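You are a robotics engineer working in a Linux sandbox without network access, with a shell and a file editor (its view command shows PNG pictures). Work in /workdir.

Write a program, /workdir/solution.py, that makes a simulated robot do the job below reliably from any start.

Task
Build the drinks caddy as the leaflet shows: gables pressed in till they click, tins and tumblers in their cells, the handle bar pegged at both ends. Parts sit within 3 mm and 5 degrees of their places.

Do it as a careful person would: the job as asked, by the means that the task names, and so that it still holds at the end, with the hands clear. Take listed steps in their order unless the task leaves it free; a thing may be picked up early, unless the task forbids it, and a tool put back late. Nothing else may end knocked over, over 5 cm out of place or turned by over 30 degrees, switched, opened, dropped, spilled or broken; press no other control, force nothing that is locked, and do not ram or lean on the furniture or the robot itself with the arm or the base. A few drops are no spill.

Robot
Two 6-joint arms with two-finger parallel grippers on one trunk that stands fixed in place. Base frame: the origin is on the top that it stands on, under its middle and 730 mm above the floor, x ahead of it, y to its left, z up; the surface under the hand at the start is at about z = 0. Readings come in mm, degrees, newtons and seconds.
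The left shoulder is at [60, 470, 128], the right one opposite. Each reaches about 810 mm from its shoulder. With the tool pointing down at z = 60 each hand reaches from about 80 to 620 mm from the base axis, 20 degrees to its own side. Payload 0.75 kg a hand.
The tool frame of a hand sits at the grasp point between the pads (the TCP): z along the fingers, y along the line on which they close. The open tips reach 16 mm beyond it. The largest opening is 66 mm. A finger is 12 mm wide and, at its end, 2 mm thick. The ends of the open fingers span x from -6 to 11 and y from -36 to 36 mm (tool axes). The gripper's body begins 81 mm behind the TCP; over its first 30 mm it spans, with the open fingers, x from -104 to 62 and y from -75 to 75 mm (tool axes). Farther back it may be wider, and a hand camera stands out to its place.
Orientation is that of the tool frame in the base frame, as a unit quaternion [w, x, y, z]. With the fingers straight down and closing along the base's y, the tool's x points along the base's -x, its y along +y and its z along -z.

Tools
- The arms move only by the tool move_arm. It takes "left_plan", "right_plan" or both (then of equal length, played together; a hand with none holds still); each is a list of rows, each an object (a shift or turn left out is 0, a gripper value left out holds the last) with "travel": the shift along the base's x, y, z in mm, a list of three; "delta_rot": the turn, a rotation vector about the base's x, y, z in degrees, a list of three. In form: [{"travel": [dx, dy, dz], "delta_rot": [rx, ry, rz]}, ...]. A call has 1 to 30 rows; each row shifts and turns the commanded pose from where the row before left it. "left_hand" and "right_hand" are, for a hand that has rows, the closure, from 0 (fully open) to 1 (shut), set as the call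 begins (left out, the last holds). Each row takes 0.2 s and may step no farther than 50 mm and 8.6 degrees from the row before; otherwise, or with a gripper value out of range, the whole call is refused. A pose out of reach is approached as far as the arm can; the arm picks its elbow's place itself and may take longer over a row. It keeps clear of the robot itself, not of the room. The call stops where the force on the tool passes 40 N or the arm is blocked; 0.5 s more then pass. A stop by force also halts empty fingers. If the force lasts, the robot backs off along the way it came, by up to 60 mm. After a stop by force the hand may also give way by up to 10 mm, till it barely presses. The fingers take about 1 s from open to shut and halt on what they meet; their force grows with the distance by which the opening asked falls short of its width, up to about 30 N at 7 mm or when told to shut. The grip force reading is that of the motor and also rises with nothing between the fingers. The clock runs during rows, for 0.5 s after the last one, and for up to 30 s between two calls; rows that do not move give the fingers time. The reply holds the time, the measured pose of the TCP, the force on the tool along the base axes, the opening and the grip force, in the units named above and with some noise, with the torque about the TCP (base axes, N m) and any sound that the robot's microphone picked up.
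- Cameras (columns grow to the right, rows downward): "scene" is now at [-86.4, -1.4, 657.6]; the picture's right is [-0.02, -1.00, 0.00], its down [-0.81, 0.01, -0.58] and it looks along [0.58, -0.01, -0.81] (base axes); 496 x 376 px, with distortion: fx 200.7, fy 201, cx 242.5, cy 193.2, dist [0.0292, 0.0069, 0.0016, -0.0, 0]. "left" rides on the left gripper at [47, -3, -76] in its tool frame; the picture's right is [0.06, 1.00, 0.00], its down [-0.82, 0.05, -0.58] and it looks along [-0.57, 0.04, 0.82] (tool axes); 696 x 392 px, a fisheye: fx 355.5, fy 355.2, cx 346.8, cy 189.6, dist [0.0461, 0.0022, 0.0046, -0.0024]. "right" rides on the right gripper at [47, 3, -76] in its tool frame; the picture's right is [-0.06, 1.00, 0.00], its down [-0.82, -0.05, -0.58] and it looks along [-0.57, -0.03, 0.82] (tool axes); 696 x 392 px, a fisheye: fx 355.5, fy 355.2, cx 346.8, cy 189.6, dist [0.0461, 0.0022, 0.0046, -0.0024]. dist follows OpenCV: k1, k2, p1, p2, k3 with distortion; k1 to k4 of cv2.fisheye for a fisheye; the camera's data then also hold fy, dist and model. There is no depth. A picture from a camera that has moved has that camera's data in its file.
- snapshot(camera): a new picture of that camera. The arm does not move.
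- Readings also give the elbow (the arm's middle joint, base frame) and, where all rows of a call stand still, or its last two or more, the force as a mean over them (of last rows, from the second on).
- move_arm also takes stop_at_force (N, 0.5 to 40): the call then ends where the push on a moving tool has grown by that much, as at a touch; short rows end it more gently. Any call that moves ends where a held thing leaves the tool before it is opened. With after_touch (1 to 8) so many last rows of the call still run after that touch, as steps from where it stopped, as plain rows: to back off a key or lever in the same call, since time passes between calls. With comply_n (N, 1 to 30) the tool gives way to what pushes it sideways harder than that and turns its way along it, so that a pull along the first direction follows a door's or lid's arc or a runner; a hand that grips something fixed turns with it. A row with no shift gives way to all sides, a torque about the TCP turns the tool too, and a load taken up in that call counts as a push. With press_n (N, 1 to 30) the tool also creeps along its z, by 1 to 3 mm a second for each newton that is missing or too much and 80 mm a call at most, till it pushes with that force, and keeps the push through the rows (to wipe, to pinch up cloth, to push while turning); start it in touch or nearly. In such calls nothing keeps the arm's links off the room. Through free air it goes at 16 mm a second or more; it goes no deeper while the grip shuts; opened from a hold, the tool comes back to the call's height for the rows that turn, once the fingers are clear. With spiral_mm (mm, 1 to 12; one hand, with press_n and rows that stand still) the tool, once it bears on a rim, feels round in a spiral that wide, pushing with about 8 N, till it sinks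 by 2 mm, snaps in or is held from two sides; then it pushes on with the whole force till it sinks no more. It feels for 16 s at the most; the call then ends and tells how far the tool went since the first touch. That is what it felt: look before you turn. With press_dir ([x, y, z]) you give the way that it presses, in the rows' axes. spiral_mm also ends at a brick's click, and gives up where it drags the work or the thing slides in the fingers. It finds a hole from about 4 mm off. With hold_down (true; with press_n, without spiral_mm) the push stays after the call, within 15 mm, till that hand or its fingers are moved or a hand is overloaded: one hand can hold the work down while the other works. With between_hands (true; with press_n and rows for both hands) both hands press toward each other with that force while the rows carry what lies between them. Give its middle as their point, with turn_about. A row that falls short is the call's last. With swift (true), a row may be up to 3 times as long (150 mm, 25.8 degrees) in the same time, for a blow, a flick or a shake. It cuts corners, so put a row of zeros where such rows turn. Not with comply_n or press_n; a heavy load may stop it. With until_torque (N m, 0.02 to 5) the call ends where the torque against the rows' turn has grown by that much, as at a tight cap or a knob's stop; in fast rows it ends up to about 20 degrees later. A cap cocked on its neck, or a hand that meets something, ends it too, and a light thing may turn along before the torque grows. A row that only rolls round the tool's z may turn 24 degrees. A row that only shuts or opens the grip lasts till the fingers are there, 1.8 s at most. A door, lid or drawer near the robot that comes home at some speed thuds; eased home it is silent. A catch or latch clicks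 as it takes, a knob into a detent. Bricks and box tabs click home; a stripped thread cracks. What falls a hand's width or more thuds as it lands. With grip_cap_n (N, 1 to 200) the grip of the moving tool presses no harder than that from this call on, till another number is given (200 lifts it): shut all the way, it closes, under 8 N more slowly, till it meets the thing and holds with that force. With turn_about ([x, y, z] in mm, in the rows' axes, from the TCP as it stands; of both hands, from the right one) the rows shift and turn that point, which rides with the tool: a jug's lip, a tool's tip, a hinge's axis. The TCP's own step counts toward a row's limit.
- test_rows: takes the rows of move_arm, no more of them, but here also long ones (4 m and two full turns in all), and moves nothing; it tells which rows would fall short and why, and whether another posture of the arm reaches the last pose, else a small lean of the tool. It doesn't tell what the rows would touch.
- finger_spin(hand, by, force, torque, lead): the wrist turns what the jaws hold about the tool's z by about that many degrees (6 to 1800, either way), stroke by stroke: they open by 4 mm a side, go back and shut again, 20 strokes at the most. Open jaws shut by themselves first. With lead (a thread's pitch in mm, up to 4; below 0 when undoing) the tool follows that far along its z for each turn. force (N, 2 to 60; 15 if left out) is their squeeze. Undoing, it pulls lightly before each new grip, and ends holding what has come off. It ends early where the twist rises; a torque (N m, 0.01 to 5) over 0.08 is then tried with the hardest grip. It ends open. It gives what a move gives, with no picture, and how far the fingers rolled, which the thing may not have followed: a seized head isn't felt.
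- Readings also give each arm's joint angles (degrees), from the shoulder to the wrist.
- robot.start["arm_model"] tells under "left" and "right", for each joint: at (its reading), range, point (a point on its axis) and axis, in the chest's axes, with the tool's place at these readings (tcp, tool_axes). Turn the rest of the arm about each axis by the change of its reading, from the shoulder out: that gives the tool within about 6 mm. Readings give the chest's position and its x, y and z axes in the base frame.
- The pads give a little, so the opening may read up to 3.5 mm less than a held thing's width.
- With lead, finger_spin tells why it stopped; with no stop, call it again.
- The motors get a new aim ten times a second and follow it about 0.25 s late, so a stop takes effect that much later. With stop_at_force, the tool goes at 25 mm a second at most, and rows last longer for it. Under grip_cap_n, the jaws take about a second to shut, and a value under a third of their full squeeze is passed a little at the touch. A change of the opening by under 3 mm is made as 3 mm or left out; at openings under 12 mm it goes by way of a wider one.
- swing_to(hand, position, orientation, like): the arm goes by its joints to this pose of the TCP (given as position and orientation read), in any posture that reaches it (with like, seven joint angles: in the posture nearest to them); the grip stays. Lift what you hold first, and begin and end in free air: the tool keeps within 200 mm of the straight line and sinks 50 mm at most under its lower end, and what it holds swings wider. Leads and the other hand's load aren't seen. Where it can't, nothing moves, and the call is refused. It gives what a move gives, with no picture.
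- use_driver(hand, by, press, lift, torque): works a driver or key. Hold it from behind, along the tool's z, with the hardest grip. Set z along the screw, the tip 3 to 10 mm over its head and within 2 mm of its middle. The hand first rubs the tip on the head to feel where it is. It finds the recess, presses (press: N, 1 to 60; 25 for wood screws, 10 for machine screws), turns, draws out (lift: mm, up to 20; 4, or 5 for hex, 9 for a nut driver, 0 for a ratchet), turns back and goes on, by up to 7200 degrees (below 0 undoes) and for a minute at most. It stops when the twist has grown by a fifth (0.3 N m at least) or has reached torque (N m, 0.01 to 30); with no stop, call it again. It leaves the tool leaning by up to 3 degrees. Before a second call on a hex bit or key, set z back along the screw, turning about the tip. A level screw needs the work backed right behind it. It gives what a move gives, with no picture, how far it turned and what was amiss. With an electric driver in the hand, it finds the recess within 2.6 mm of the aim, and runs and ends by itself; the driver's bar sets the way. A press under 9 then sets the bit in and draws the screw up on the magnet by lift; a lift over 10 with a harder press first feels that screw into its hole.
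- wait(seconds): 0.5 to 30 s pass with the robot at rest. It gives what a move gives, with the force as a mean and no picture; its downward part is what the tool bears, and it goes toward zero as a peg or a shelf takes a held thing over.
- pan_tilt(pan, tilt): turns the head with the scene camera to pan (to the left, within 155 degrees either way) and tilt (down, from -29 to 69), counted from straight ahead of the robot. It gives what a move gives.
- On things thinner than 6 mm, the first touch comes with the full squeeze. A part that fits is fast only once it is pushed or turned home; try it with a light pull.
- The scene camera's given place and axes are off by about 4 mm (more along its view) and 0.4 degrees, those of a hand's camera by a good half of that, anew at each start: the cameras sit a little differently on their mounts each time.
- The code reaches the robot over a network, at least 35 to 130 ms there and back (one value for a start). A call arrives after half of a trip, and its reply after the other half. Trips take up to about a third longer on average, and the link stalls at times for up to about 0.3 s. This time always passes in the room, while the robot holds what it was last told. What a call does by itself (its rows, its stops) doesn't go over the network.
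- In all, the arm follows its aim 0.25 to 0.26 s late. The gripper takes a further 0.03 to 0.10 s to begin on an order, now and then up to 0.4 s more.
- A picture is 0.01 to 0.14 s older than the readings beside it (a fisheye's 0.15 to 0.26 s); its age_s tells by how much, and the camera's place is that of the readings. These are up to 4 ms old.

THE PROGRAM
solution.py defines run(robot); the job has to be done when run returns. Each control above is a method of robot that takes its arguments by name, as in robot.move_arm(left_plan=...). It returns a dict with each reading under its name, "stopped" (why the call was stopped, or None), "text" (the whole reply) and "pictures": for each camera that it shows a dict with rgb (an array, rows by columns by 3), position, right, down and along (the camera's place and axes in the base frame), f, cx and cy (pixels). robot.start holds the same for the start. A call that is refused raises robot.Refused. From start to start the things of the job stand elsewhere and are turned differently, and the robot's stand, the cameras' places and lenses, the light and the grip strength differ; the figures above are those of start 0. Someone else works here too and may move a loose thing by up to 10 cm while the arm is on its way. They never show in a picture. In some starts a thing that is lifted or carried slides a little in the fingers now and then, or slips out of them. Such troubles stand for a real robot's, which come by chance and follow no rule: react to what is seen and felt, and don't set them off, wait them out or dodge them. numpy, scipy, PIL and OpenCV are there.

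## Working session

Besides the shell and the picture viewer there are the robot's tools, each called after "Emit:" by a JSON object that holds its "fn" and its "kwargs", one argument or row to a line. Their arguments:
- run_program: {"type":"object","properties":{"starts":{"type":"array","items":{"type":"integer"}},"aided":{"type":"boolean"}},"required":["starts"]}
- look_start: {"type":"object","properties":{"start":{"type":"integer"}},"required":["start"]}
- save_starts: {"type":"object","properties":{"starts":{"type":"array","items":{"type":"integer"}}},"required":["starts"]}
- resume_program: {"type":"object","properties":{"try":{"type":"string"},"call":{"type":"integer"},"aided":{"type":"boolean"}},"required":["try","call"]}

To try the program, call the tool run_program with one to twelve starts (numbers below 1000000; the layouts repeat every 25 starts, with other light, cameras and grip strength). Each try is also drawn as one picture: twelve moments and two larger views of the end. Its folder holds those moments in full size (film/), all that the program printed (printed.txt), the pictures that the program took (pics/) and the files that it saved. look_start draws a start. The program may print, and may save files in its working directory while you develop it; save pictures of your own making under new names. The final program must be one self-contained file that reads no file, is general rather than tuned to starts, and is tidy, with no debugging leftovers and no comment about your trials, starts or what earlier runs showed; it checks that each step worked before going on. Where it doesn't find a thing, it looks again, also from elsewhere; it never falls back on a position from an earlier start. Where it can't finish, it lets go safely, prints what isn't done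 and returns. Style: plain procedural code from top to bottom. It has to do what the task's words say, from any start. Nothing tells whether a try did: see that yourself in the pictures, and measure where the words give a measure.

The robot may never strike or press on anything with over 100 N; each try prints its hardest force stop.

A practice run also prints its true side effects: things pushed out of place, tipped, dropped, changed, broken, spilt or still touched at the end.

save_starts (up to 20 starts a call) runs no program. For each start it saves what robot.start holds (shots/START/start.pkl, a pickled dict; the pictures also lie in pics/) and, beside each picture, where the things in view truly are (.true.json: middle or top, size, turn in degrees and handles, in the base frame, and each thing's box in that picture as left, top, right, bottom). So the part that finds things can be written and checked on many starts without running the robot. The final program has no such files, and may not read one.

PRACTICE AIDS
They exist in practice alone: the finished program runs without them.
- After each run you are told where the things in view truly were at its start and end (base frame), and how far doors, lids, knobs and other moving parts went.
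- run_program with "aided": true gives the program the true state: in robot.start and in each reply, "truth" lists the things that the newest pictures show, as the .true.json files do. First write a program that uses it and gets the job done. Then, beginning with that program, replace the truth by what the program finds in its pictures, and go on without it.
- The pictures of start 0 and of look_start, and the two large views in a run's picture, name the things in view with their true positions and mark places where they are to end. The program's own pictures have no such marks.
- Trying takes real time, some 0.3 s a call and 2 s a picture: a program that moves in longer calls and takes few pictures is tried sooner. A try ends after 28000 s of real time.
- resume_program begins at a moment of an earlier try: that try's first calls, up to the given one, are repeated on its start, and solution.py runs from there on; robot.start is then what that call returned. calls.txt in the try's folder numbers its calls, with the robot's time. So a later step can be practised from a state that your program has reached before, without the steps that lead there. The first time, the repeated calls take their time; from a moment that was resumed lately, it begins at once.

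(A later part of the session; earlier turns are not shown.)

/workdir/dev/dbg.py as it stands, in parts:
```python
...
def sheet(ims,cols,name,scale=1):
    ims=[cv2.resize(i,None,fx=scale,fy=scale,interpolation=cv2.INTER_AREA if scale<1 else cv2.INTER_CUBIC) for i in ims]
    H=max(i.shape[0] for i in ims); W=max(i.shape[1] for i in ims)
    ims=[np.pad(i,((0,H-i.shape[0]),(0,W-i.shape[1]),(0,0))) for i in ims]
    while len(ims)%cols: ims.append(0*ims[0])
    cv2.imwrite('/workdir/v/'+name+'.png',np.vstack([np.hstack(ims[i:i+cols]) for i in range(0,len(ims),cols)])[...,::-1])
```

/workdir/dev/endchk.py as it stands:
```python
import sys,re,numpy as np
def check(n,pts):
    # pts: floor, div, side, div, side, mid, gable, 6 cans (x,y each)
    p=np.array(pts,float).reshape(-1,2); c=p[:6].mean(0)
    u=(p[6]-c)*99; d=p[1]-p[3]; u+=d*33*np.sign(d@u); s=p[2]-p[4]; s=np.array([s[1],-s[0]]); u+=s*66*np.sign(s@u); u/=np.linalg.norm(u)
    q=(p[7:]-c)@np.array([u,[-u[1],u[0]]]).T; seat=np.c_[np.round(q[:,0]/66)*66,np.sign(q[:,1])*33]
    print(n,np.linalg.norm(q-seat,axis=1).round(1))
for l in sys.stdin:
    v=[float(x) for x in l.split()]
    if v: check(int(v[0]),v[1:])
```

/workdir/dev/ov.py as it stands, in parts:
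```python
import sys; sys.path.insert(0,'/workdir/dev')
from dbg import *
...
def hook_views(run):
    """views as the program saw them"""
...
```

Emit:
{"fn": "run_program", "kwargs": {
  "starts": [199,200,201,202,203,204,205,206,207,208]
}}

```text
start 199: the program ran to its end; ended at 1274 s after 700 calls; force stops 0; side effects: none; picture: runs/055_start199/film.png
truly, at the start (base frame, mm): caddy floor middle [260.0, -1.0, 6.0], turned -10.0 degrees; divider middle [222.0, 212.0, 41.0], turned -81.0 degrees; side rail middle [215.0, -273.0, 35.0], turned -82.0 degrees; handle peg middle [349.0, -224.0, 40.0], turned 98.0 degrees; divider middle [229.0, 168.0, 41.0], turned -81.0 degrees; side rail middle [259.0, -267.0, 35.0], turned -82.0 degrees; handle peg middle [338.0, -277.0, 39.0], turned -162.0 degrees; middle rail middle [304.0, -261.0, 35.0], turned -82.0 degrees; handle bar middle [464.0, 14.0, 8.0], turned -90.0 degrees; orange powder tin middle [400.0, 287.0, 44.0], turned 114.0 degrees; steel tumbler middle [435.0, -201.0, 42.0], turned 71.0 degrees; lemon powder tin middle [385.0, 184.0, 44.0], turned 127.0 degrees; steel tumbler middle [469.0, -286.0, 42.0], turned 76.0 degrees; berry powder tin middle [501.0, 354.0, 44.0], turned -76.0 degrees; steel tumbler middle [552.0, -396.0, 42.0], turned -122.0 degrees; gable middle [207.0, 301.0, 89.0], turned -81.0 degrees
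truly, at the end (base frame, mm): caddy floor middle [189.0, -118.0, 6.0], turned 52.0 degrees; divider middle [210.0, -92.0, 32.0], turned -128.0 degrees; side rail middle [137.0, -77.0, 37.0], turned -128.0 degrees; handle peg middle [318.0, -255.0, 40.0], turned 119.0 degrees; divider middle [169.0, -144.0, 32.0], turned 52.0 degrees; side rail middle [241.0, -159.0, 37.0], turned -128.0 degrees; handle peg middle [298.0, -306.0, 34.0], turned -66.0 degrees; middle rail middle [190.0, -118.0, 37.0], turned -128.0 degrees; handle bar middle [456.0, 361.0, 8.0], turned 4.0 degrees; orange powder tin middle [122.0, -151.0, 56.0], turned 122.0 degrees; steel tumbler middle [216.0, -137.0, 54.0], turned 83.0 degrees; lemon powder tin middle [163.0, -97.0, 56.0], turned 114.0 degrees; steel tumbler middle [174.0, -190.0, 54.0], turned -71.0 degrees; berry powder tin middle [202.0, -45.0, 56.0], turned -139.0 degrees; steel tumbler middle [256.0, -85.0, 54.0], turned -76.0 degrees; gable middle [128.0, -196.0, 80.0], turned 52.0 degrees
Trying again: the berry tin is not where it was.
Trying again: the tumbler is off its place.
Trying again: the tumbler has slid in the fingers.
Trying again: the tumbler is off its place.
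Trying again: the caddy does not show where it should.
Trying again: the fingers did not get the bar.
Trying again: the floor is not where it was.
Trying again: the bar is not where it was.
FAILED Trouble('the bar is not where it was')

start 200: the program ran to its end; ended at 1428 s after 741 calls; force stops 0; side effects: none; picture: runs/055_start200/film.png
truly, at the start (base frame, mm): caddy floor middle [196.0, 36.0, 6.0], turned 177.0 degrees; divider middle [141.0, 242.0, 41.0], turned -99.0 degrees; side rail middle [155.0, -209.0, 35.0], turned -92.0 degrees; handle peg middle [270.0, -195.0, 18.0], turned -3.0 degrees; divider middle [134.0, 197.0, 41.0], turned -99.0 degrees; side rail middle [200.0, -210.0, 35.0], turned -92.0 degrees; handle peg middle [315.0, -269.0, 26.0], turned -180.0 degrees; middle rail middle [245.0, -211.0, 35.0], turned -92.0 degrees; handle bar middle [425.0, -28.0, 8.0], turned -117.0 degrees; orange powder tin middle [554.0, 280.0, 44.0], turned -34.0 degrees; steel tumbler middle [448.0, -196.0, 42.0], turned -24.0 degrees; lemon powder tin middle [416.0, 171.0, 44.0], turned -154.0 degrees; steel tumbler middle [453.0, -287.0, 42.0], turned 87.0 degrees; berry powder tin middle [312.0, 287.0, 44.0], turned -35.0 degrees; steel tumbler middle [358.0, -410.0, 42.0], turned 135.0 degrees; gable middle [156.0, 330.0, 89.0], turned -99.0 degrees
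truly, at the end (base frame, mm): caddy floor middle [275.0, 39.0, 6.0], turned -123.0 degrees; divider middle [293.0, 66.0, 32.0], turned 57.0 degrees; side rail middle [219.0, 75.0, 37.0], turned -123.0 degrees; handle peg middle [336.0, 131.0, 148.0], turned 85.0 degrees; divider middle [257.0, 11.0, 32.0], turned 57.0 degrees; side rail middle [330.0, 2.0, 37.0], turned -123.0 degrees; handle peg middle [214.0, -55.0, 148.0], turned -81.0 degrees; middle rail middle [274.0, 39.0, 37.0], turned -123.0 degrees; handle bar middle [274.0, 38.0, 140.0], turned -123.0 degrees; orange powder tin middle [211.0, 2.0, 56.0], turned -105.0 degrees; steel tumbler middle [340.0, 77.0, 54.0], turned -24.0 degrees; lemon powder tin middle [247.0, 56.0, 56.0], turned 95.0 degrees; steel tumbler middle [303.0, 20.0, 54.0], turned -109.0 degrees; berry powder tin middle [283.0, 112.0, 56.0], turned -157.0 degrees; steel tumbler middle [266.0, -34.0, 54.0], turned 140.0 degrees; gable middle [221.0, -45.0, 80.0], turned 57.0 degrees
BUILT

start 201: the program ran to its end; ended at 1223 s after 705 calls; force stops 0; side effects: none; picture: runs/055_start201/film.png
truly, at the start (base frame, mm): caddy floor middle [256.0, 7.0, 6.0], turned -158.0 degrees; divider middle [228.0, 238.0, 41.0], turned -102.0 degrees; side rail middle [126.0, -258.0, 35.0], turned -92.0 degrees; handle peg middle [381.0, -292.0, 26.0], turned 34.0 degrees; divider middle [219.0, 194.0, 41.0], turned -102.0 degrees; side rail middle [171.0, -259.0, 35.0], turned -92.0 degrees; handle peg middle [265.0, -292.0, 40.0], turned 88.0 degrees; middle rail middle [216.0, -260.0, 35.0], turned -92.0 degrees; handle bar middle [452.0, -31.0, 8.0], turned -99.0 degrees; orange powder tin middle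 [462.0, 298.0, 44.0], turned 59.0 degrees; steel tumbler middle [401.0, -212.0, 42.0], turned 91.0 degrees; lemon powder tin middle [403.0, 210.0, 44.0], turned -41.0 degrees; steel tumbler middle [445.0, -287.0, 42.0], turned 0.0 degrees; berry powder tin middle [350.0, 415.0, 44.0], turned 18.0 degrees; steel tumbler middle [539.0, -355.0, 42.0], turned -4.0 degrees; gable middle [246.0, 326.0, 89.0], turned -102.0 degrees
truly, at the end (base frame, mm): caddy floor middle [253.0, -3.0, 6.0], turned -130.0 degrees; divider middle [274.0, 22.0, 32.0], turned 50.0 degrees; side rail middle [202.0, 40.0, 37.0], turned -130.0 degrees; handle peg middle [324.0, 82.0, 148.0], turned 105.0 degrees; divider middle [231.0, -28.0, 32.0], turned -130.0 degrees; side rail middle [303.0, -46.0, 37.0], turned -130.0 degrees; handle peg middle [182.0, -89.0, 148.0], turned -150.0 degrees; middle rail middle [252.0, -3.0, 37.0], turned -130.0 degrees; handle bar middle [253.0, -3.0, 140.0], turned -130.0 degrees; orange powder tin middle [185.0, -34.0, 56.0], turned 39.0 degrees; steel tumbler middle [277.0, -24.0, 54.0], turned 114.0 degrees; lemon powder tin middle [226.0, 18.0, 56.0], turned -70.0 degrees; steel tumbler middle [235.0, -74.0, 54.0], turned 106.0 degrees; berry powder tin middle [268.0, 68.0, 56.0], turned -133.0 degrees; steel tumbler middle [320.0, 26.0, 54.0], turned 11.0 degrees; gable middle [317.0, 73.0, 80.0], turned 50.0 degrees
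Trying again: the side rail has slid in the fingers.
Trying again: the tumbler is off its place.
BUILT

start 202: the program ran to its end; ended at 1288 s after 717 calls; force stops 0; side effects: none; picture: runs/055_start202/film.png
truly, at the start (base frame, mm): caddy floor middle [283.0, 25.0, 6.0], turned -92.0 degrees; divider middle [329.0, 314.0, 41.0], turned -96.0 degrees; side rail middle [202.0, -231.0, 35.0], turned -93.0 degrees; handle peg middle [372.0, -210.0, 26.0], turned -68.0 degrees; divider middle [325.0, 269.0, 41.0], turned -96.0 degrees; side rail middle [247.0, -233.0, 35.0], turned -93.0 degrees; handle peg middle [340.0, -268.0, 40.0], turned 87.0 degrees; middle rail middle [292.0, -236.0, 35.0], turned -93.0 degrees; handle bar middle [407.0, 47.0, 8.0], turned -89.0 degrees; orange powder tin middle [509.0, 313.0, 44.0], turned -83.0 degrees; steel tumbler middle [484.0, -56.0, 42.0], turned 22.0 degrees; lemon powder tin middle [469.0, 234.0, 44.0], turned -17.0 degrees; steel tumbler middle [429.0, -144.0, 42.0], turned 75.0 degrees; berry powder tin middle [544.0, 399.0, 44.0], turned 131.0 degrees; steel tumbler middle [566.0, -322.0, 42.0], turned 78.0 degrees; gable middle [338.0, 403.0, 89.0], turned -96.0 degrees
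truly, at the end (base frame, mm): caddy floor middle [215.0, 41.0, 6.0], turned -118.0 degrees; divider middle [200.0, 12.0, 32.0], turned -119.0 degrees; side rail middle [157.0, 73.0, 37.0], turned 62.0 degrees; handle peg middle [162.0, -56.0, 148.0], turned 17.0 degrees; divider middle [231.0, 70.0, 32.0], turned 62.0 degrees; side rail middle [273.0, 10.0, 37.0], turned -118.0 degrees; handle peg middle [269.0, 140.0, 148.0], turned 57.0 degrees; middle rail middle [215.0, 41.0, 37.0], turned -118.0 degrees; handle bar middle [215.0, 42.0, 140.0], turned -118.0 degrees; orange powder tin middle [156.0, 0.0, 56.0], turned 12.0 degrees; steel tumbler middle [277.0, 85.0, 54.0], turned 66.0 degrees; lemon powder tin middle [186.0, 57.0, 56.0], turned -150.0 degrees; steel tumbler middle [213.0, -33.0, 54.0], turned -174.0 degrees; berry powder tin middle [217.0, 116.0, 56.0], turned 134.0 degrees; steel tumbler middle [245.0, 27.0, 54.0], turned 165.0 degrees; gable middle [262.0, 129.0, 80.0], turned -119.0 degrees
Trying again: the orange tin is off its place.
BUILT

start 203: the program ran to its end; ended at 1275 s after 726 calls; force stops 0; side effects: none; picture: runs/055_start203/film.png
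truly, at the start (base frame, mm): caddy floor middle [261.0, 191.0, 6.0], turned -124.0 degrees; divider middle [307.0, 467.0, 41.0], turned -67.0 degrees; side rail middle [155.0, -90.0, 35.0], turned -79.0 degrees; handle peg middle [395.0, -49.0, 26.0], turned 154.0 degrees; divider middle [324.0, 426.0, 41.0], turned -67.0 degrees; side rail middle [199.0, -82.0, 35.0], turned -79.0 degrees; handle peg middle [310.0, -116.0, 40.0], turned -130.0 degrees; middle rail middle [243.0, -73.0, 35.0], turned -79.0 degrees; handle bar middle [457.0, 204.0, 8.0], turned 102.0 degrees; orange powder tin middle [476.0, 465.0, 44.0], turned 164.0 degrees; steel tumbler middle [487.0, 22.0, 42.0], turned 85.0 degrees; lemon powder tin middle [487.0, 377.0, 44.0], turned -165.0 degrees; steel tumbler middle [413.0, -175.0, 42.0], turned 83.0 degrees; berry powder tin middle [473.0, 617.0, 44.0], turned 138.0 degrees; steel tumbler middle [619.0, -128.0, 42.0], turned -111.0 degrees; gable middle [272.0, 550.0, 89.0], turned -67.0 degrees
truly, at the end (base frame, mm): caddy floor middle [212.0, 147.0, 6.0], turned 171.0 degrees; divider middle [245.0, 141.0, 32.0], turned -9.0 degrees; side rail middle [202.0, 81.0, 37.0], turned -9.0 degrees; handle peg middle [103.0, 164.0, 148.0], turned -144.0 degrees; divider middle [180.0, 152.0, 32.0], turned 171.0 degrees; side rail middle [223.0, 212.0, 37.0], turned -9.0 degrees; handle peg middle [324.0, 130.0, 148.0], turned -92.0 degrees; middle rail middle [213.0, 146.0, 37.0], turned -9.0 degrees; handle bar middle [214.0, 147.0, 140.0], turned 171.0 degrees; orange powder tin middle [152.0, 189.0, 56.0], turned 62.0 degrees; steel tumbler middle [273.0, 103.0, 54.0], turned 158.0 degrees; lemon powder tin middle [218.0, 179.0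, 56.0], turned 109.0 degrees; steel tumbler middle [208.0, 113.0, 54.0], turned 75.0 degrees; berry powder tin middle [283.0, 169.0, 56.0], turned -160.0 degrees; steel tumbler middle [142.0, 124.0, 54.0], turned 18.0 degrees; gable middle [114.0, 163.0, 80.0], turned 171.0 degrees
Trying again: the tumbler is off its place.
Trying again: the tumbler is off its place.
BUILT

start 204: the program ran to its end; ended at 1464 s after 818 calls; force stops 0; side effects: none; picture: runs/055_start204/film.png
truly, at the start (base frame, mm): caddy floor middle [259.0, 29.0, 6.0], turned 92.0 degrees; divider middle [233.0, 284.0, 41.0], turned -109.0 degrees; side rail middle [176.0, -250.0, 35.0], turned -69.0 degrees; handle peg middle [261.0, -150.0, 18.0], turned 9.0 degrees; divider middle [218.0, 241.0, 41.0], turned -109.0 degrees; side rail middle [218.0, -233.0, 35.0], turned -69.0 degrees; handle peg middle [289.0, -206.0, 40.0], turned 167.0 degrees; middle rail middle [259.0, -217.0, 35.0], turned -69.0 degrees; handle bar middle [415.0, 70.0, 8.0], turned -70.0 degrees; orange powder tin middle [401.0, 252.0, 44.0], turned 42.0 degrees; steel tumbler middle [423.0, -167.0, 42.0], turned -59.0 degrees; lemon powder tin middle [484.0, 267.0, 44.0], turned 179.0 degrees; steel tumbler middle [444.0, -256.0, 42.0], turned 145.0 degrees; berry powder tin middle [441.0, 484.0, 44.0], turned 121.0 degrees; steel tumbler middle [430.0, -388.0, 42.0], turned 12.0 degrees; gable middle [261.0, 369.0, 89.0], turned -109.0 degrees
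truly, at the end (base frame, mm): caddy floor middle [194.0, 41.0, 6.0], turned 71.0 degrees; divider middle [205.0, 72.0, 32.0], turned 71.0 degrees; side rail middle [132.0, 63.0, 37.0], turned -109.0 degrees; handle peg middle [230.0, 146.0, 148.0], turned -154.0 degrees; divider middle [184.0, 10.0, 32.0], turned 71.0 degrees; side rail middle [257.0, 19.0, 37.0], turned -109.0 degrees; handle peg middle [158.0, -65.0, 148.0], turned -138.0 degrees; middle rail middle [195.0, 41.0, 37.0], turned -109.0 degrees; handle bar middle [194.0, 40.0, 140.0], turned -109.0 degrees; orange powder tin middle [141.0, -11.0, 56.0], turned -67.0 degrees; steel tumbler middle [248.0, 93.0, 54.0], turned 52.0 degrees; lemon powder tin middle [164.0, 52.0, 56.0], turned 134.0 degrees; steel tumbler middle [225.0, 30.0, 54.0], turned -98.0 degrees; berry powder tin middle [186.0, 113.0, 56.0], turned -129.0 degrees; steel tumbler middle [204.0, -32.0, 54.0], turned -101.0 degrees; gable middle [227.0, 135.0, 80.0], turned -109.0 degrees
Trying again: the gable has slid in the fingers.
Trying again: the fingers met something on their way to the middle rail.
Trying again: the side rail has slid in the fingers.
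Trying again: the tumbler has slid in the fingers.
Trying again: the tumbler is off its place.
Trying again: the tumbler is off its place.
Trying again: the peg is gone from its place.
BUILT

start 205: the program ran to its end; ended at 1289 s after 695 calls; force stops 0; side effects: none; picture: runs/055_start205/film.png
truly, at the start (base frame, mm): caddy floor middle [263.0, 2.0, 6.0], turned 1.0 degrees; divider middle [165.0, 247.0, 41.0], turned -66.0 degrees; side rail middle [210.0, -261.0, 35.0], turned -97.0 degrees; handle peg middle [352.0, -249.0, 40.0], turned 83.0 degrees; divider middle [184.0, 206.0, 41.0], turned -66.0 degrees; side rail middle [254.0, -267.0, 35.0], turned -97.0 degrees; handle peg middle [305.0, -403.0, 26.0], turned 176.0 degrees; middle rail middle [299.0, -272.0, 35.0], turned -97.0 degrees; handle bar middle [417.0, -42.0, 8.0], turned -95.0 degrees; orange powder tin middle [330.0, 212.0, 44.0], turned -76.0 degrees; steel tumbler middle [491.0, -187.0, 42.0], turned 90.0 degrees; lemon powder tin middle [407.0, 220.0, 44.0], turned -96.0 degrees; steel tumbler middle [496.0, -278.0, 42.0], turned -127.0 degrees; berry powder tin middle [408.0, 324.0, 44.0], turned -31.0 degrees; steel tumbler middle [461.0, -449.0, 42.0], turned -74.0 degrees; gable middle [128.0, 329.0, 89.0], turned -66.0 degrees
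truly, at the end (base frame, mm): caddy floor middle [246.0, -1.0, 6.0], turned 69.0 degrees; divider middle [258.0, 30.0, 32.0], turned 69.0 degrees; side rail middle [184.0, 22.0, 37.0], turned -111.0 degrees; handle peg middle [207.0, -106.0, 148.0], turned 175.0 degrees; divider middle [234.0, -32.0, 32.0], turned 69.0 degrees; side rail middle [307.0, -25.0, 37.0], turned -111.0 degrees; handle peg middle [285.0, 102.0, 148.0], turned -66.0 degrees; middle rail middle [246.0, -1.0, 37.0], turned -111.0 degrees; handle bar middle [246.0, -2.0, 140.0], turned -111.0 degrees; orange powder tin middle [192.0, -53.0, 56.0], turned -176.0 degrees; steel tumbler middle [301.0, 48.0, 54.0], turned 120.0 degrees; lemon powder tin middle [216.0, 10.0, 56.0], turned 34.0 degrees; steel tumbler middle [276.0, -13.0, 54.0], turned 5.0 degrees; berry powder tin middle [239.0, 72.0, 56.0], turned 91.0 degrees; steel tumbler middle [254.0, -74.0, 54.0], turned 75.0 degrees; gable middle [211.0, -94.0, 80.0], turned 69.0 degrees
BUILT

start 206: the program ran to its end; ended at 1315 s after 750 calls; force stops 0; side effects: none; picture: runs/055_start206/film.png
truly, at the start (base frame, mm): caddy floor middle [232.0, 61.0, 6.0], turned -164.0 degrees; divider middle [264.0, 326.0, 41.0], turned -95.0 degrees; side rail middle [130.0, -235.0, 35.0], turned -58.0 degrees; handle peg middle [261.0, -128.0, 26.0], turned -9.0 degrees; divider middle [261.0, 281.0, 41.0], turned -95.0 degrees; side rail middle [168.0, -211.0, 35.0], turned -58.0 degrees; handle peg middle [260.0, -213.0, 40.0], turned 9.0 degrees; middle rail middle [206.0, -187.0, 35.0], turned -58.0 degrees; handle bar middle [436.0, 51.0, 8.0], turned -96.0 degrees; orange powder tin middle [469.0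, 361.0, 44.0], turned 112.0 degrees; steel tumbler middle [494.0, -164.0, 42.0], turned 179.0 degrees; lemon powder tin middle [434.0, 270.0, 44.0], turned -156.0 degrees; steel tumbler middle [409.0, -244.0, 42.0], turned 145.0 degrees; berry powder tin middle [271.0, 530.0, 44.0], turned 39.0 degrees; steel tumbler middle [578.0, -260.0, 42.0], turned 158.0 degrees; gable middle [272.0, 416.0, 89.0], turned -95.0 degrees
truly, at the end (base frame, mm): caddy floor middle [194.0, 60.0, 6.0], turned -92.0 degrees; divider middle [196.0, 94.0, 32.0], turned -92.0 degrees; side rail middle [261.0, 58.0, 37.0], turned -92.0 degrees; handle peg middle [192.0, -50.0, 148.0], turned 44.0 degrees; divider middle [193.0, 27.0, 32.0], turned -92.0 degrees; side rail middle [129.0, 63.0, 37.0], turned -92.0 degrees; handle peg middle [198.0, 171.0, 148.0], turned 130.0 degrees; middle rail middle [194.0, 61.0, 37.0], turned -92.0 degrees; handle bar middle [194.0, 61.0, 140.0], turned -92.0 degrees; orange powder tin middle [229.0, 126.0, 56.0], turned -63.0 degrees; steel tumbler middle [161.0, 62.0, 54.0], turned -155.0 degrees; lemon powder tin middle [228.0, 59.0, 56.0], turned 175.0 degrees; steel tumbler middle [160.0, -4.0, 54.0], turned 123.0 degrees; berry powder tin middle [226.0, -6.0, 56.0], turned 114.0 degrees; steel tumbler middle [163.0, 127.0, 54.0], turned -123.0 degrees; gable middle [198.0, 160.0, 80.0], turned -92.0 degrees
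Trying again: the side rail has slid in the fingers.
Trying again: the berry tin is off its place.
BUILT

start 207: the program ran to its end; ended at 1483 s after 815 calls; force stops 0; side effects: none; picture: runs/055_start207/film.png
truly, at the start (base frame, mm): caddy floor middle [194.0, 34.0, 6.0], turned 171.0 degrees; divider middle [198.0, 267.0, 41.0], turned -115.0 degrees; side rail middle [185.0, -266.0, 35.0], turned -95.0 degrees; handle peg middle [308.0, -206.0, 18.0], turned 170.0 degrees; divider middle [179.0, 226.0, 41.0], turned -115.0 degrees; side rail middle [229.0, -270.0, 35.0], turned -95.0 degrees; handle peg middle [329.0, -334.0, 40.0], turned -66.0 degrees; middle rail middle [274.0, -274.0, 35.0], turned -95.0 degrees; handle bar middle [460.0, 6.0, 8.0], turned -76.0 degrees; orange powder tin middle [393.0, 188.0, 44.0], turned 159.0 degrees; steel tumbler middle [451.0, -187.0, 42.0], turned 64.0 degrees; lemon powder tin middle [477.0, 198.0, 44.0], turned -84.0 degrees; steel tumbler middle [552.0, -295.0, 42.0], turned -117.0 degrees; berry powder tin middle [400.0, 305.0, 44.0], turned -62.0 degrees; steel tumbler middle [450.0, -337.0, 42.0], turned -73.0 degrees; gable middle [237.0, 348.0, 89.0], turned -115.0 degrees
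truly, at the end (base frame, mm): caddy floor middle [232.0, 20.0, 6.0], turned -111.0 degrees; divider middle [244.0, 51.0, 32.0], turned 69.0 degrees; side rail middle [294.0, -4.0, 37.0], turned -111.0 degrees; handle peg middle [273.0, 123.0, 148.0], turned 174.0 degrees; divider middle [220.0, -11.0, 32.0], turned -111.0 degrees; side rail middle [171.0, 44.0, 37.0], turned -111.0 degrees; handle peg middle [192.0, -84.0, 148.0], turned -150.0 degrees; middle rail middle [232.0, 20.0, 37.0], turned -111.0 degrees; handle bar middle [232.0, 19.0, 140.0], turned -111.0 degrees; orange powder tin middle [177.0, -29.0, 56.0], turned 85.0 degrees; steel tumbler middle [263.0, 7.0, 54.0], turned 170.0 degrees; lemon powder tin middle [201.0, 31.0, 56.0], turned -83.0 degrees; steel tumbler middle [286.0, 69.0, 54.0], turned -72.0 degrees; berry powder tin middle [226.0, 92.0, 56.0], turned -72.0 degrees; steel tumbler middle [239.0, -54.0, 54.0], turned 171.0 degrees; gable middle [268.0, 112.0, 80.0], turned 69.0 degrees
Trying again: the divider slipped out of the fingers.
Trying again: the tumbler is off its place.
Trying again: the peg is gone from its place.
BUILT

start 208: the program ran to its end; ended at 1323 s after 741 calls; force stops 0; side effects: none; picture: runs/055_start208/film.png
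truly, at the start (base frame, mm): caddy floor middle [242.0, 28.0, 6.0], turned -12.0 degrees; divider middle [230.0, 229.0, 41.0], turned -89.0 degrees; side rail middle [119.0, -243.0, 35.0], turned -89.0 degrees; handle peg middle [282.0, -208.0, 26.0], turned 36.0 degrees; divider middle [231.0, 184.0, 41.0], turned -89.0 degrees; side rail middle [164.0, -242.0, 35.0], turned -89.0 degrees; handle peg middle [260.0, -271.0, 40.0], turned 91.0 degrees; middle rail middle [209.0, -241.0, 35.0], turned -89.0 degrees; handle bar middle [403.0, 16.0, 8.0], turned -89.0 degrees; orange powder tin middle [461.0, 261.0, 44.0], turned 91.0 degrees; steel tumbler middle [344.0, -244.0, 42.0], turned 108.0 degrees; lemon powder tin middle [375.0, 203.0, 44.0], turned 108.0 degrees; steel tumbler middle [431.0, -224.0, 42.0], turned 111.0 degrees; berry powder tin middle [458.0, 346.0, 44.0], turned -33.0 degrees; steel tumbler middle [399.0, -382.0, 42.0], turned 178.0 degrees; gable middle [229.0, 319.0, 89.0], turned -89.0 degrees
truly, at the end (base frame, mm): caddy floor middle [190.0, 22.0, 6.0], turned 69.0 degrees; divider middle [201.0, 53.0, 32.0], turned -111.0 degrees; side rail middle [128.0, 45.0, 37.0], turned -111.0 degrees; handle peg middle [150.0, -83.0, 148.0], turned 107.0 degrees; divider middle [178.0, -9.0, 32.0], turned -111.0 degrees; side rail middle [251.0, -2.0, 37.0], turned -111.0 degrees; handle peg middle [230.0, 124.0, 148.0], turned 40.0 degrees; middle rail middle [190.0, 22.0, 37.0], turned -111.0 degrees; handle bar middle [190.0, 20.0, 140.0], turned -111.0 degrees; orange powder tin middle [135.0, -29.0, 56.0], turned -4.0 degrees; steel tumbler middle [220.0, 10.0, 54.0], turned -155.0 degrees; lemon powder tin middle [159.0, 33.0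, 56.0], turned 70.0 degrees; steel tumbler middle [244.0, 72.0, 54.0], turned -133.0 degrees; berry powder tin middle [182.0, 94.0, 56.0], turned -72.0 degrees; steel tumbler middle [198.0, -52.0, 54.0], turned 71.0 degrees; gable middle [154.0, -71.0, 80.0], turned 69.0 degrees
Trying again: the fingers met something on their way to the berry tin.
Trying again: the berry tin slipped out of the fingers.
Trying again: the tumbler is off its place.
BUILT
```

```bash
cd /workdir && cat lf tl; grep -n "Trouble\|TROUBLE\|trouble" runs/055_start199/log.txt | cut -c1-160 | tail -20; wc -l runs/055_start199/log.txt
```

```text
#!/bin/bash
awk -v a=$2 -v b=$3 '{n=substr($1,2)+0} n>=a&&n<=b' /workdir/runs/$1/log.txt | grep -v "checkpoint" | grep -v -E "${5:-zzzz}" | sed -E 's/ +/ /g; s/^\[([0-9]+) [0-9]+\]/\1/; s/array//g' | cut -c1-${4:-130}
#!/bin/bash
# tl RUN pattern before lines [nth]
f=$(ls -d /workdir/runs/$1*|head -1)/log.txt
n=$(grep -n "$2" $f | sed -n "${5:-1}p" | cut -d: -f1)
tail -n +$((n-${3:-10})) $f | sed -e 's/  */ /g' -e 's/\.\([] ]\)/\1/g' -e 's/\[ /[/g' -e 's/array//g' -e "s/'//g" | grep -v -E "checkpoint|^ " | cut -c1-150 | head -${4:-30}
318:[408 745] TROUBLE berry tin the berry tin is not where it was ['pick_up', 'take', 'seize', 'confirm']
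387:[484 876] TROUBLE tumbler the tumbler is off its place ['check_seats', 'check_seats']
423:[525 940] TROUBLE tumbler the tumbler has slid in the fingers ['set_in', 'arrive']
498:[593 1037] TROUBLE bar the tumbler is off its place ['review', 'check_seats', 'check_seats']
565:[662 1175] TROUBLE bar the caddy does not show where it should ['set_in', 'pass_gate', 'measure_hold', 'measure_hold']
572:[677 1199] TROUBLE bar the fingers did not get the bar ['get_ready', 'hand_over', 'hand_over', 'grasp']
580:[687 1222] TROUBLE bar the floor is not where it was ['review', 'check_seats', 'check_seats', 'measure']
596:[693 1252] TROUBLE bar the bar is not where it was ['pick_up', 'take', 'seize', 'confirm']
611:[698 1265] TROUBLE bar the bar is not where it was ['pick_up', 'take', 'seize', 'confirm']
636:    raise Trouble(f"the {part.kind} is not where it was")
637:<run_path>.Trouble: the bar is not where it was
639 runs/055_start199/log.txt
```

```bash
cd /workdir && python dev/endchk.py <<'E'
200 275 39 293 66 219 75 257 11 330 2 274 39 221 -45 211 2 340 77 247 56 303 20 283 112 266 -34
201 253 -3 274 22 202 40 231 -28 303 -46 252 -3 317 73 185 -34 277 -24 226 18 235 -74 268 68 320 26
202 215 41 200 12 157 73 231 70 273 10 215 41 262 129 156 0 277 85 186 57 213 -33 217 116 245 27
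203 212 147 245 141 202 81 180 152 223 212 213 146 114 163 152 189 273 103 218 179 208 113 283 169 142 124
204 194 41 205 72 132 63 184 10 257 19 195 41 227 135 141 -11 248 93 164 52 225 30 186 113 204 -32
205 246 -1 258 30 184 22 234 -32 307 -25 246 -1 211 -94 192 -53 301 48 216 10 276 -13 239 72 254 -74
206 194 60 196 94 261 58 193 27 129 63 194 61 198 160 229 126 161 62 228 59 160 -4 226 -6 163 127
207 232 20 244 51 294 -4 220 -11 171 44 232 20 268 112 177 -29 263 7 201 31 286 69 226 92 239 -54
208 190 22 201 53 128 45 178 -9 251 -2 190 22 154 -71 135 -29 220 10 159 33 244 72 182 94 198 -52
E
```

```text
200 [0.7 2.  0.6 1.  0.1 0.8]
201 [2.2 0.7 1.4 0.7 2.2 0.4]
202 [1.8 2.  0.2 0.4 1.1 1.6]
203 [1.1 0.8 0.2 1.3 0.7 0.7]
204 [0.8 0.8 0.7 0.7 1.5 0.2]
205 [1.9 1.2 1.2 0.7 0.7 0.9]
206 [1.2 0.6 0.6 1.  1.2 1.2]
207 [0.7 1.  1.1 1.  1.6 0.5]
208 [1.  0.5 0.6 0.3 1.3 1.1]
```

```bash
cd /workdir && ./lf 055_start199 635 700 190 | head -75
```

```text
636 fit 202 confirm all:86 err 1.5 firm 0.83
636 fit 203 check_swing ba:48 all:48 err 1.4 firm 0.00
639 fit 204 measure_hold ba:49 all:81 err 1.5 firm 0.02
639 held moved [ 0.7 -0.1 -1.9 0.2 0.4 0.4] floor [-0.8 -0.9 -0.6] 
640 at 244 [-245. 0.4 -0.1 0. -0.1 0.1] [14.5 -1.5 0.3]
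641 at 236 [-236.2 -0.8 0.5 0.1 -0. 0.1] [12.6 -2.1 1.1]
643 fit 205 measure_hold ba:52 all:81 err 1.5 firm 0.03
643 held moved [-0.1 -0.1 -0. 0.1 0. 0. ] floor [ 0.2 -0.2 0.2] 
644 at 232.5 [-232.7 0. 0.6 0.3 0.1 0.2] [ 6. -1.2 0.1]
645 at 230 [-229.5 -1.3 1. 0.1 -0.1 -0.3] [-10.2 3.2 -3.3]
646 at 233 [-232.7 -1.3 -1.3 -0.2 0.1 -0.1] [-11.8 2.7 -3. ]
647 at 230 [-229.6 0.5 -0.7 0.2 0. -0.2] [ 0.1 0.8 -1.1]
648 at 219 [-218.9 -1.2 -0.9 -0.1 -0.1 -0.3] [13. -3.4 1.3]
650 fit 206 measure_hold ba:54 all:83 err 1.6 firm 0.08
650 held moved [ 5.4 0.2 -2.8 -0.1 -3.2 -0.3] floor [-0.8 -1.8 -0.2] 
651 at 236 [-235.3 0.1 -1.5 -0.1 0.1 0.1] [-9.3 1.5 -2. ]
653 fit 207 measure_hold ba:49 all:82 err 1.5 firm 0.00
653 held moved [ 0.5 0.1 0.2 -0.1 0.1 -0.1] floor [ 0.2 0.4 -0.3] 
654 at 232.5 [-233. 0.6 -1.1 -0.1 -0.1 0.2] [-3.2 1.2 0. ]
655 at 230 [-229.7 -0.6 0.4 -0.1 0.1 0.1] [13.6 -2.9 0.7]
656 at 219 [-218.6 -1.3 -0.3 0.1 0.3 -0.1] [11.3 -2.4 0.6]
658 fit 208 measure_hold ba:44 all:80 err 1.5 firm 0.08
658 held moved [ 0.7 0.1 -0.4 0. -0.2 -0.1] floor [-0.2 0.2 -0.4] 
659 at 38 [-45.7 1.7 -1.8 0.1 0.6 0.2] [-4.1 11.1 -2. ]
661 fit 209 measure_hold ba:57 all:13 err 1.7 firm 0.01
662 at 248 [-246.3 -0.6 -0.3 -0. -0.3 -0. ] [-12.9 1. -3.3]
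662 TROUBLE bar the caddy does not show where it should ['set_in', 'pass_gate', 'measure_hold', 'measure_hold']
662 ==== bar
662 handover from left to set 0 1 cost 65 meeting -3 [462. 38. 127.]
666 fit 210 measure_offer ba:50 all:50 err 0.7 firm 0.01
669 fit 211 measure_offer ba:50 all:50 err 1.0 firm 0.01
670 grasp bar right 16 [458.5 37.4 125.2] lean 26 tool [ 0.13 0.67 -0.73]
677 TROUBLE bar the fingers did not get the bar ['get_ready', 'hand_over', 'hand_over', 'grasp']
683 let go 15.0 -> 28.2
683 ==== bar
687 fit 212 confirm all:9 err 3.2 firm 0.01
687 fit 213 confirm all:76 err 1.3 firm 0.72
687 seats [('ora', [-0.1, -1.3, 0.0]), ('lem', [-0.4, 0.2, -0.1]), ('ber', [-1.4, 0.2, 0.0]), ('tum', [0.2, 1.1, 0.2]), ('tum', [0.0, -0.0, 0.0]), ('tum', [0.8, 1.2, 0.2])]
687 trueseats 
687 TROUBLE bar the floor is not where it was ['review', 'check_seats', 'check_seats', 'measure']
687 ==== bar
687 move_caddy [ 192. -115. 53.] [ 192. -115. 53.]
691 fit 214 confirm all:79 err 1.5 firm 0.74
691 fit 215 shows_in_seat all:79 err 0.4 firm 0.65
691 fit 216 shows_in_seat all:79 err 0.5 firm 0.84
691 fit 217 shows_in_seat all:79 err 0.5 firm 0.24
691 fit 218 shows_in_seat all:79 err 1.1 firm 0.75
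691 fit 219 shows_in_seat all:79 err 0.7 firm 0.82
691 fit 220 shows_in_seat all:79 err 0.7 firm 0.73
691 seats [('ora', [-0.4, -1.4, -0.3]), ('lem', [-0.4, 0.2, -0.6]), ('ber', [-1.3, 0.1, -0.6]), ('tum', [0.7, 1.1, 1.2]), ('tum', [-0.4, 0.4, 0.9]), ('tum', [1.4, 0.8, 0.8])]
691 trueseats 
691 plan ('left', 15) 0.0s
693 fit 221 confirm ba:75 all:75 err 3.5 firm 0.09
693 fit 222 confirm ba:81 all:81 err 0.4 firm 0.05
693 TROUBLE bar the bar is not where it was ['pick_up', 'take', 'seize', 'confirm']
693 ==== bar
696 fit 223 confirm all:78 err 1.4 firm 0.73
696 fit 224 shows_in_seat all:78 err 0.7 firm 0.38
696 fit 225 shows_in_seat all:78 err 0.4 firm 0.48
696 fit 226 shows_in_seat all:78 err 0.7 firm 0.18
696 fit 227 shows_in_seat all:78 err 1.1 firm 0.69
696 fit 228 shows_in_seat all:78 err 0.5 firm 0.76
696 fit 229 shows_in_seat all:78 err 0.9 firm 0.72
696 seats [('ora', [-0.5, -1.4, -0.0]), ('lem', [-0.5, 0.3, -0.4]), ('ber', [-1.3, 0.2, -0.7]), ('tum', [0.5, 1.0, 1.1]), ('tum', [-0.4, 0.2, 0.5]), ('tum', [0.9, 1.2, 0.9])]
696 trueseats 
696 plan ('left', 17) 0.0s
698 fit 230 confirm ba:65 all:65 err 1.1 firm 0.07
698 fit 231 confirm ba:82 all:82 err 0.7 firm 0.27
698 TROUBLE bar the bar is not where it was ['pick_up', 'take', 'seize', 'confirm']
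698 Traceback (most recent call last):
700 cpu 247.152438928
```

```bash
cd /workdir && ls runs/055_start199/fits | tail -30 | tr '\n' ' '; cat > /tmp/t14.py <<'E'
import sys; sys.path.insert(0,'/workdir/dev')
from ov import *
V=hook_views('runs/'+sys.argv[1]); a,b=int(sys.argv[2]),int(sys.argv[3])
ims=[]
for v in V:
    if a<=v.call<=b:
        im=(v.rgb*1.2).clip(0,255).astype(np.uint8); im=im[::-1,::-1].copy() if v.fisheye else cv2.resize(im,(516,392)); cv2.putText(im,f'{v.call} {v.camera}',(5,20),0,0.7,(255,255,0),2); ims.append(im)
sheet(ims,int(sys.argv[4]),'t14',float(sys.argv[5]))
E
python /tmp/t14.py 055_start199 656 669 2 0.75
```

```text
223_1_confirm.jpg 223_1_confirm.npy 224_0_shows_in_seat.jpg 224_0_shows_in_seat.npy 224_1_shows_in_seat.jpg 224_1_shows_in_seat.npy 225_0_shows_in_seat.jpg 225_0_shows_in_seat.npy 225_1_shows_in_seat.jpg 225_1_shows_in_seat.npy 226_0_shows_in_seat.jpg 226_0_shows_in_seat.npy 226_1_shows_in_seat.jpg 226_1_shows_in_seat.npy 227_0_shows_in_seat.jpg 227_0_shows_in_seat.npy 227_1_shows_in_seat.jpg 227_1_shows_in_seat.npy 228_0_shows_in_seat.jpg 228_0_shows_in_seat.npy 228_1_shows_in_seat.jpg 228_1_shows_in_seat.npy 229_0_shows_in_seat.jpg 229_0_shows_in_seat.npy 229_1_shows_in_seat.jpg 229_1_shows_in_seat.npy 230_0_confirm.jpg 230_0_confirm.npy 231_0_confirm.jpg 231_0_confirm.npy 
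```

View /workdir/v/t14.png

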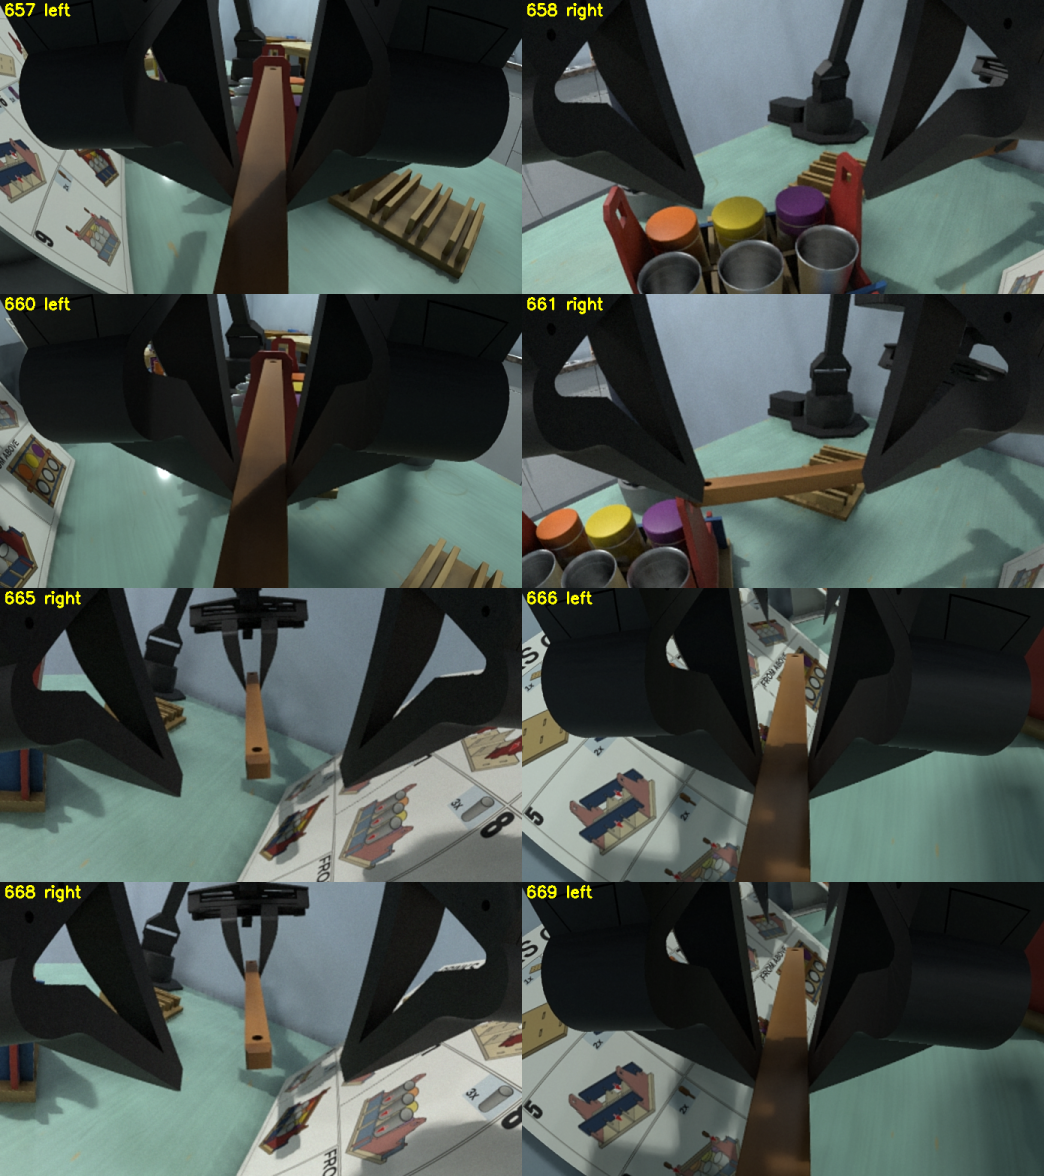

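```bash
cd /workdir && cat > /tmp/t15.py <<'E'
import sys; sys.path.insert(0,'/workdir/dev')
from ov import *
import glob
ims=[]
V={v.call:v for v in hook_views('runs/055_start199')}
for c in (642,649,652,657,660):
    v=V[c]; im=(v.rgb*1.5).clip(0,255).astype(np.uint8)[::-1,::-1]; ims.append(cv2.resize(im[30:130,320:405],None,fx=2.6,fy=2.6,interpolation=cv2.INTER_CUBIC))
for c in (643,650,653,658,661):
    v=V[c]; im=(v.rgb*1.5).clip(0,255).astype(np.uint8)[::-1,::-1]; x=200 if c==661 else 410; y=210 if c==661 else 170; ims.append(cv2.resize(im[y:y+100,x:x+85],None,fx=2.6,fy=2.6,interpolation=cv2.INTER_CUBIC))
sheet(ims,5,'t14')
E
python /tmp/t15.py; grep -n '"bar": Record\|"bar": handling\|"bar":' src/g_planning.py src/b_shapes.py | head; sed -n '/^HANDLING/,/^}/p' src/g_planning.py
```

```text
src/g_planning.py:57:    "bar": handling([-1, 0, 0], [228, 30], 1.6, 20, 180, grip_set(16, 36, [(-115, 0, 3)], (-35, -25, -45)),
src/g_planning.py:70:    "bar": [pose([0, 0, HOLE_HEIGHT])],
src/b_shapes.py:102:    "bar": make_shape("brown", bar_pieces()),
HANDLING = {
    "divider": board_handling(11, 1.0, 20, face_spots((14, 30, 45), (22, 33)), (13, -13)),
    "gable": handling(UP, [11], 1.0, 20, 180, grip_set(6, 24, face_spots([0], [90]), TILTS),
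                      grip_set(42, 60, [(0, -5, 128)], (0, 20, -20), ACROSS_X),
                      grip_set(6, 24, face_spots((0, 20), (20, 60, 100)) + face_spots([52], [25]), ALL_ROUND), retreat=75),
    "middle rail": board_handling(25, 1.5, 45, face_spots((0, 12, 52), [33]), (0, 55, -55), skew=33),
    "side rail": board_handling(25, 1.5, 45, face_spots((0, 12, 55), [33]) + [(0, 0, 44)], (0, 60, -60)),
    "orange tin": can_handling(88), "lemon tin": can_handling(88), "berry tin": can_handling(88),
    "tumbler": can_handling(84),
    "bar": handling([-1, 0, 0], [228, 30], 1.6, 20, 180, grip_set(16, 36, [(-115, 0, 3)], (-35, -25, -45)),
                    grip_set(16, 36, face_spots((0, 60), [2]), TILTS), grip_set(16, 36, [(0, -2, 0)], TILTS, ACROSS_Z)),
    "peg": handling(UP, [26], 0.9, 20, 15, grip_set(16, 28, face_spots([0], (17, 20, 13)), TILTS + (60, -60, 90, -90)),
                    grip_set(52, 64, [(0, -2, 0), (0, -3.5, 0), (2.5, -2, 0), (-2.5, -2, 0)], TILTS[:5], ACROSS_Z),
                    grip_set(6, 16, face_spots([0], [-13]), ALL_ROUND)),
}
```

View /workdir/v/t14.png

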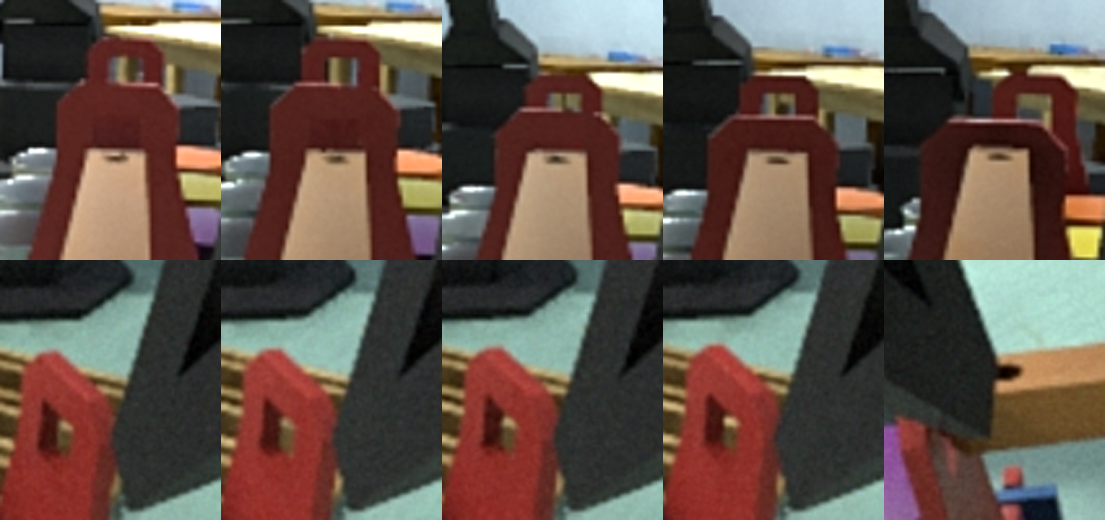

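```bash
cd /workdir && sed -n '/^def viewpoints/,/^def look_from/p' src/e_looking.py; grep -n "telling_viewpoints\|hidden_share\|def try_gate\|'try_gate'\|'watch'" src/*.py dev/hook.py | cut -c1-140; sed -n '/^def bar_pieces/,/^$/p' src/b_shapes.py; sed -n '/^def handling/,/^$/p' src/g_planning.py
```

```text
def viewpoints(job, arm, target, dips, distances, azimuths=range(0, 360, 20)):
    """The viewpoints that an arm reaches."""
    found = []
    for azimuth, dip, distance in itertools.product(azimuths, dips, distances):
        T = viewpoint(arm, target, azimuth, dip, distance)
        q = joints_for(arm, T, 8)
        if q is not None:
            found.append(Record(T=T, q=q, azimuth=azimuth, dip=dip, distance=distance))
    return found


def make_way(job, arm, poses):
    """Parks the other arm if it would be near this one at those poses."""
    other = job.arms[OTHER[arm.hand]]
    points = hand_points(FULL_OPENING, arm.holds, arm.grip)
    if not other.holds and clearance(NOWHERE, arm, postures(arm, np.array(poses)), points, arm_bodies(other)) < 30:
        park(job, other)


def reach(job, arm, target, **options):
    """Takes the tool to a pose, with the other arm out of the way."""
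    make_way(job, arm, [target])
    try:
        travel(job, arm, target, **options)
    except NoWay:
        park(job, job.arms[OTHER[arm.hand]])
        travel(job, arm, target, winding=True, **options)


def free_viewpoints(job, arm, choices, cost, avoided=()):
    """Those of some viewpoints at which an arm is clear of all things, the cheapest first."""
    points, bodies = hand_points(FULL_OPENING), fixed_obstacles(job, []) + list(avoided)
    return (choice for choice in sorted(choices, key=cost) if clearance(job, arm, [choice.q], points, bodies) >= job.margin)


def look_from(job, arm, choices, go_there=reach):
src/h_measuring.py:145:def hidden_share(eye, points, bodies):
src/h_measuring.py:150:def telling_viewpoints(job, arm, part, places, choices, cost, avoided=(), screens=()):
src/h_measuring.py:155:    return sorted(free, key=lambda choice: cost(choice) + 60 * hidden_share((choice.T @ arm.camera)[:3, 3], points, o
src/h_measuring.py:167:        return look_from(job, looker, telling_viewpoints(job, looker, part, [part.T], choices, cost))
src/h_measuring.py:191:        choices = telling_viewpoints(job, watcher, part, [seat @ rules.arrival, seat], choices, cost, avoided,
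src/h_measuring.py:319:    return look_from(job, arm, telling_viewpoints(job, arm, part, [part.T], choices, cost) if part
src/i_handling.py:170:def try_gate(job, arm, seat, gate, attempt):
def bar_pieces():
    """A square bar with tapered ends, and a ring of wedges round each of its holes."""
    ways = np.array([rz(angle)[:, 0] for angle in np.linspace(0, 360, 17)])
    rim, outline = 3.3 * ways, 8 * ways / np.abs(ways).max(1, keepdims=True)
    end = [np.vstack([box(119, 122, -8, 8, -8, 8), box(126, 126, -6, 6, -6, 6)])]
    end += [np.array([p + [HOLE_SPOT, 0, z] for p in (*rim[i:i + 2], *outline[i:i + 2]) for z in (-8, 8)])
            for i in range(16)]
    return [box(-103, 103, -8, 8, -8, 8)] + [piece * [side, 1, 1] for piece in end for side in (-1, 1)]

def handling(way, gates, slack, hover, step, *sets, skew=0, retreat=45):
    """The way out of a kind's seat; how far out it passes narrow openings, and how far off it may be there;
    how far before the first it is measured; the turns that leave it the same; its sets of grips;
    the turn with which it is brought there; and how far the fingers draw back from it."""
    return Record(way=np.array(way, float), gates=gates, slack=slack, hover=hover, sets=sets, round=step < 180,
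                  turns=np.array([pose(R=rz(angle)) for angle in range(0, 360, step)]), retreat=retreat,
                  arrival=pose((gates[0] + hover) * np.array(way), rz(skew)))
```

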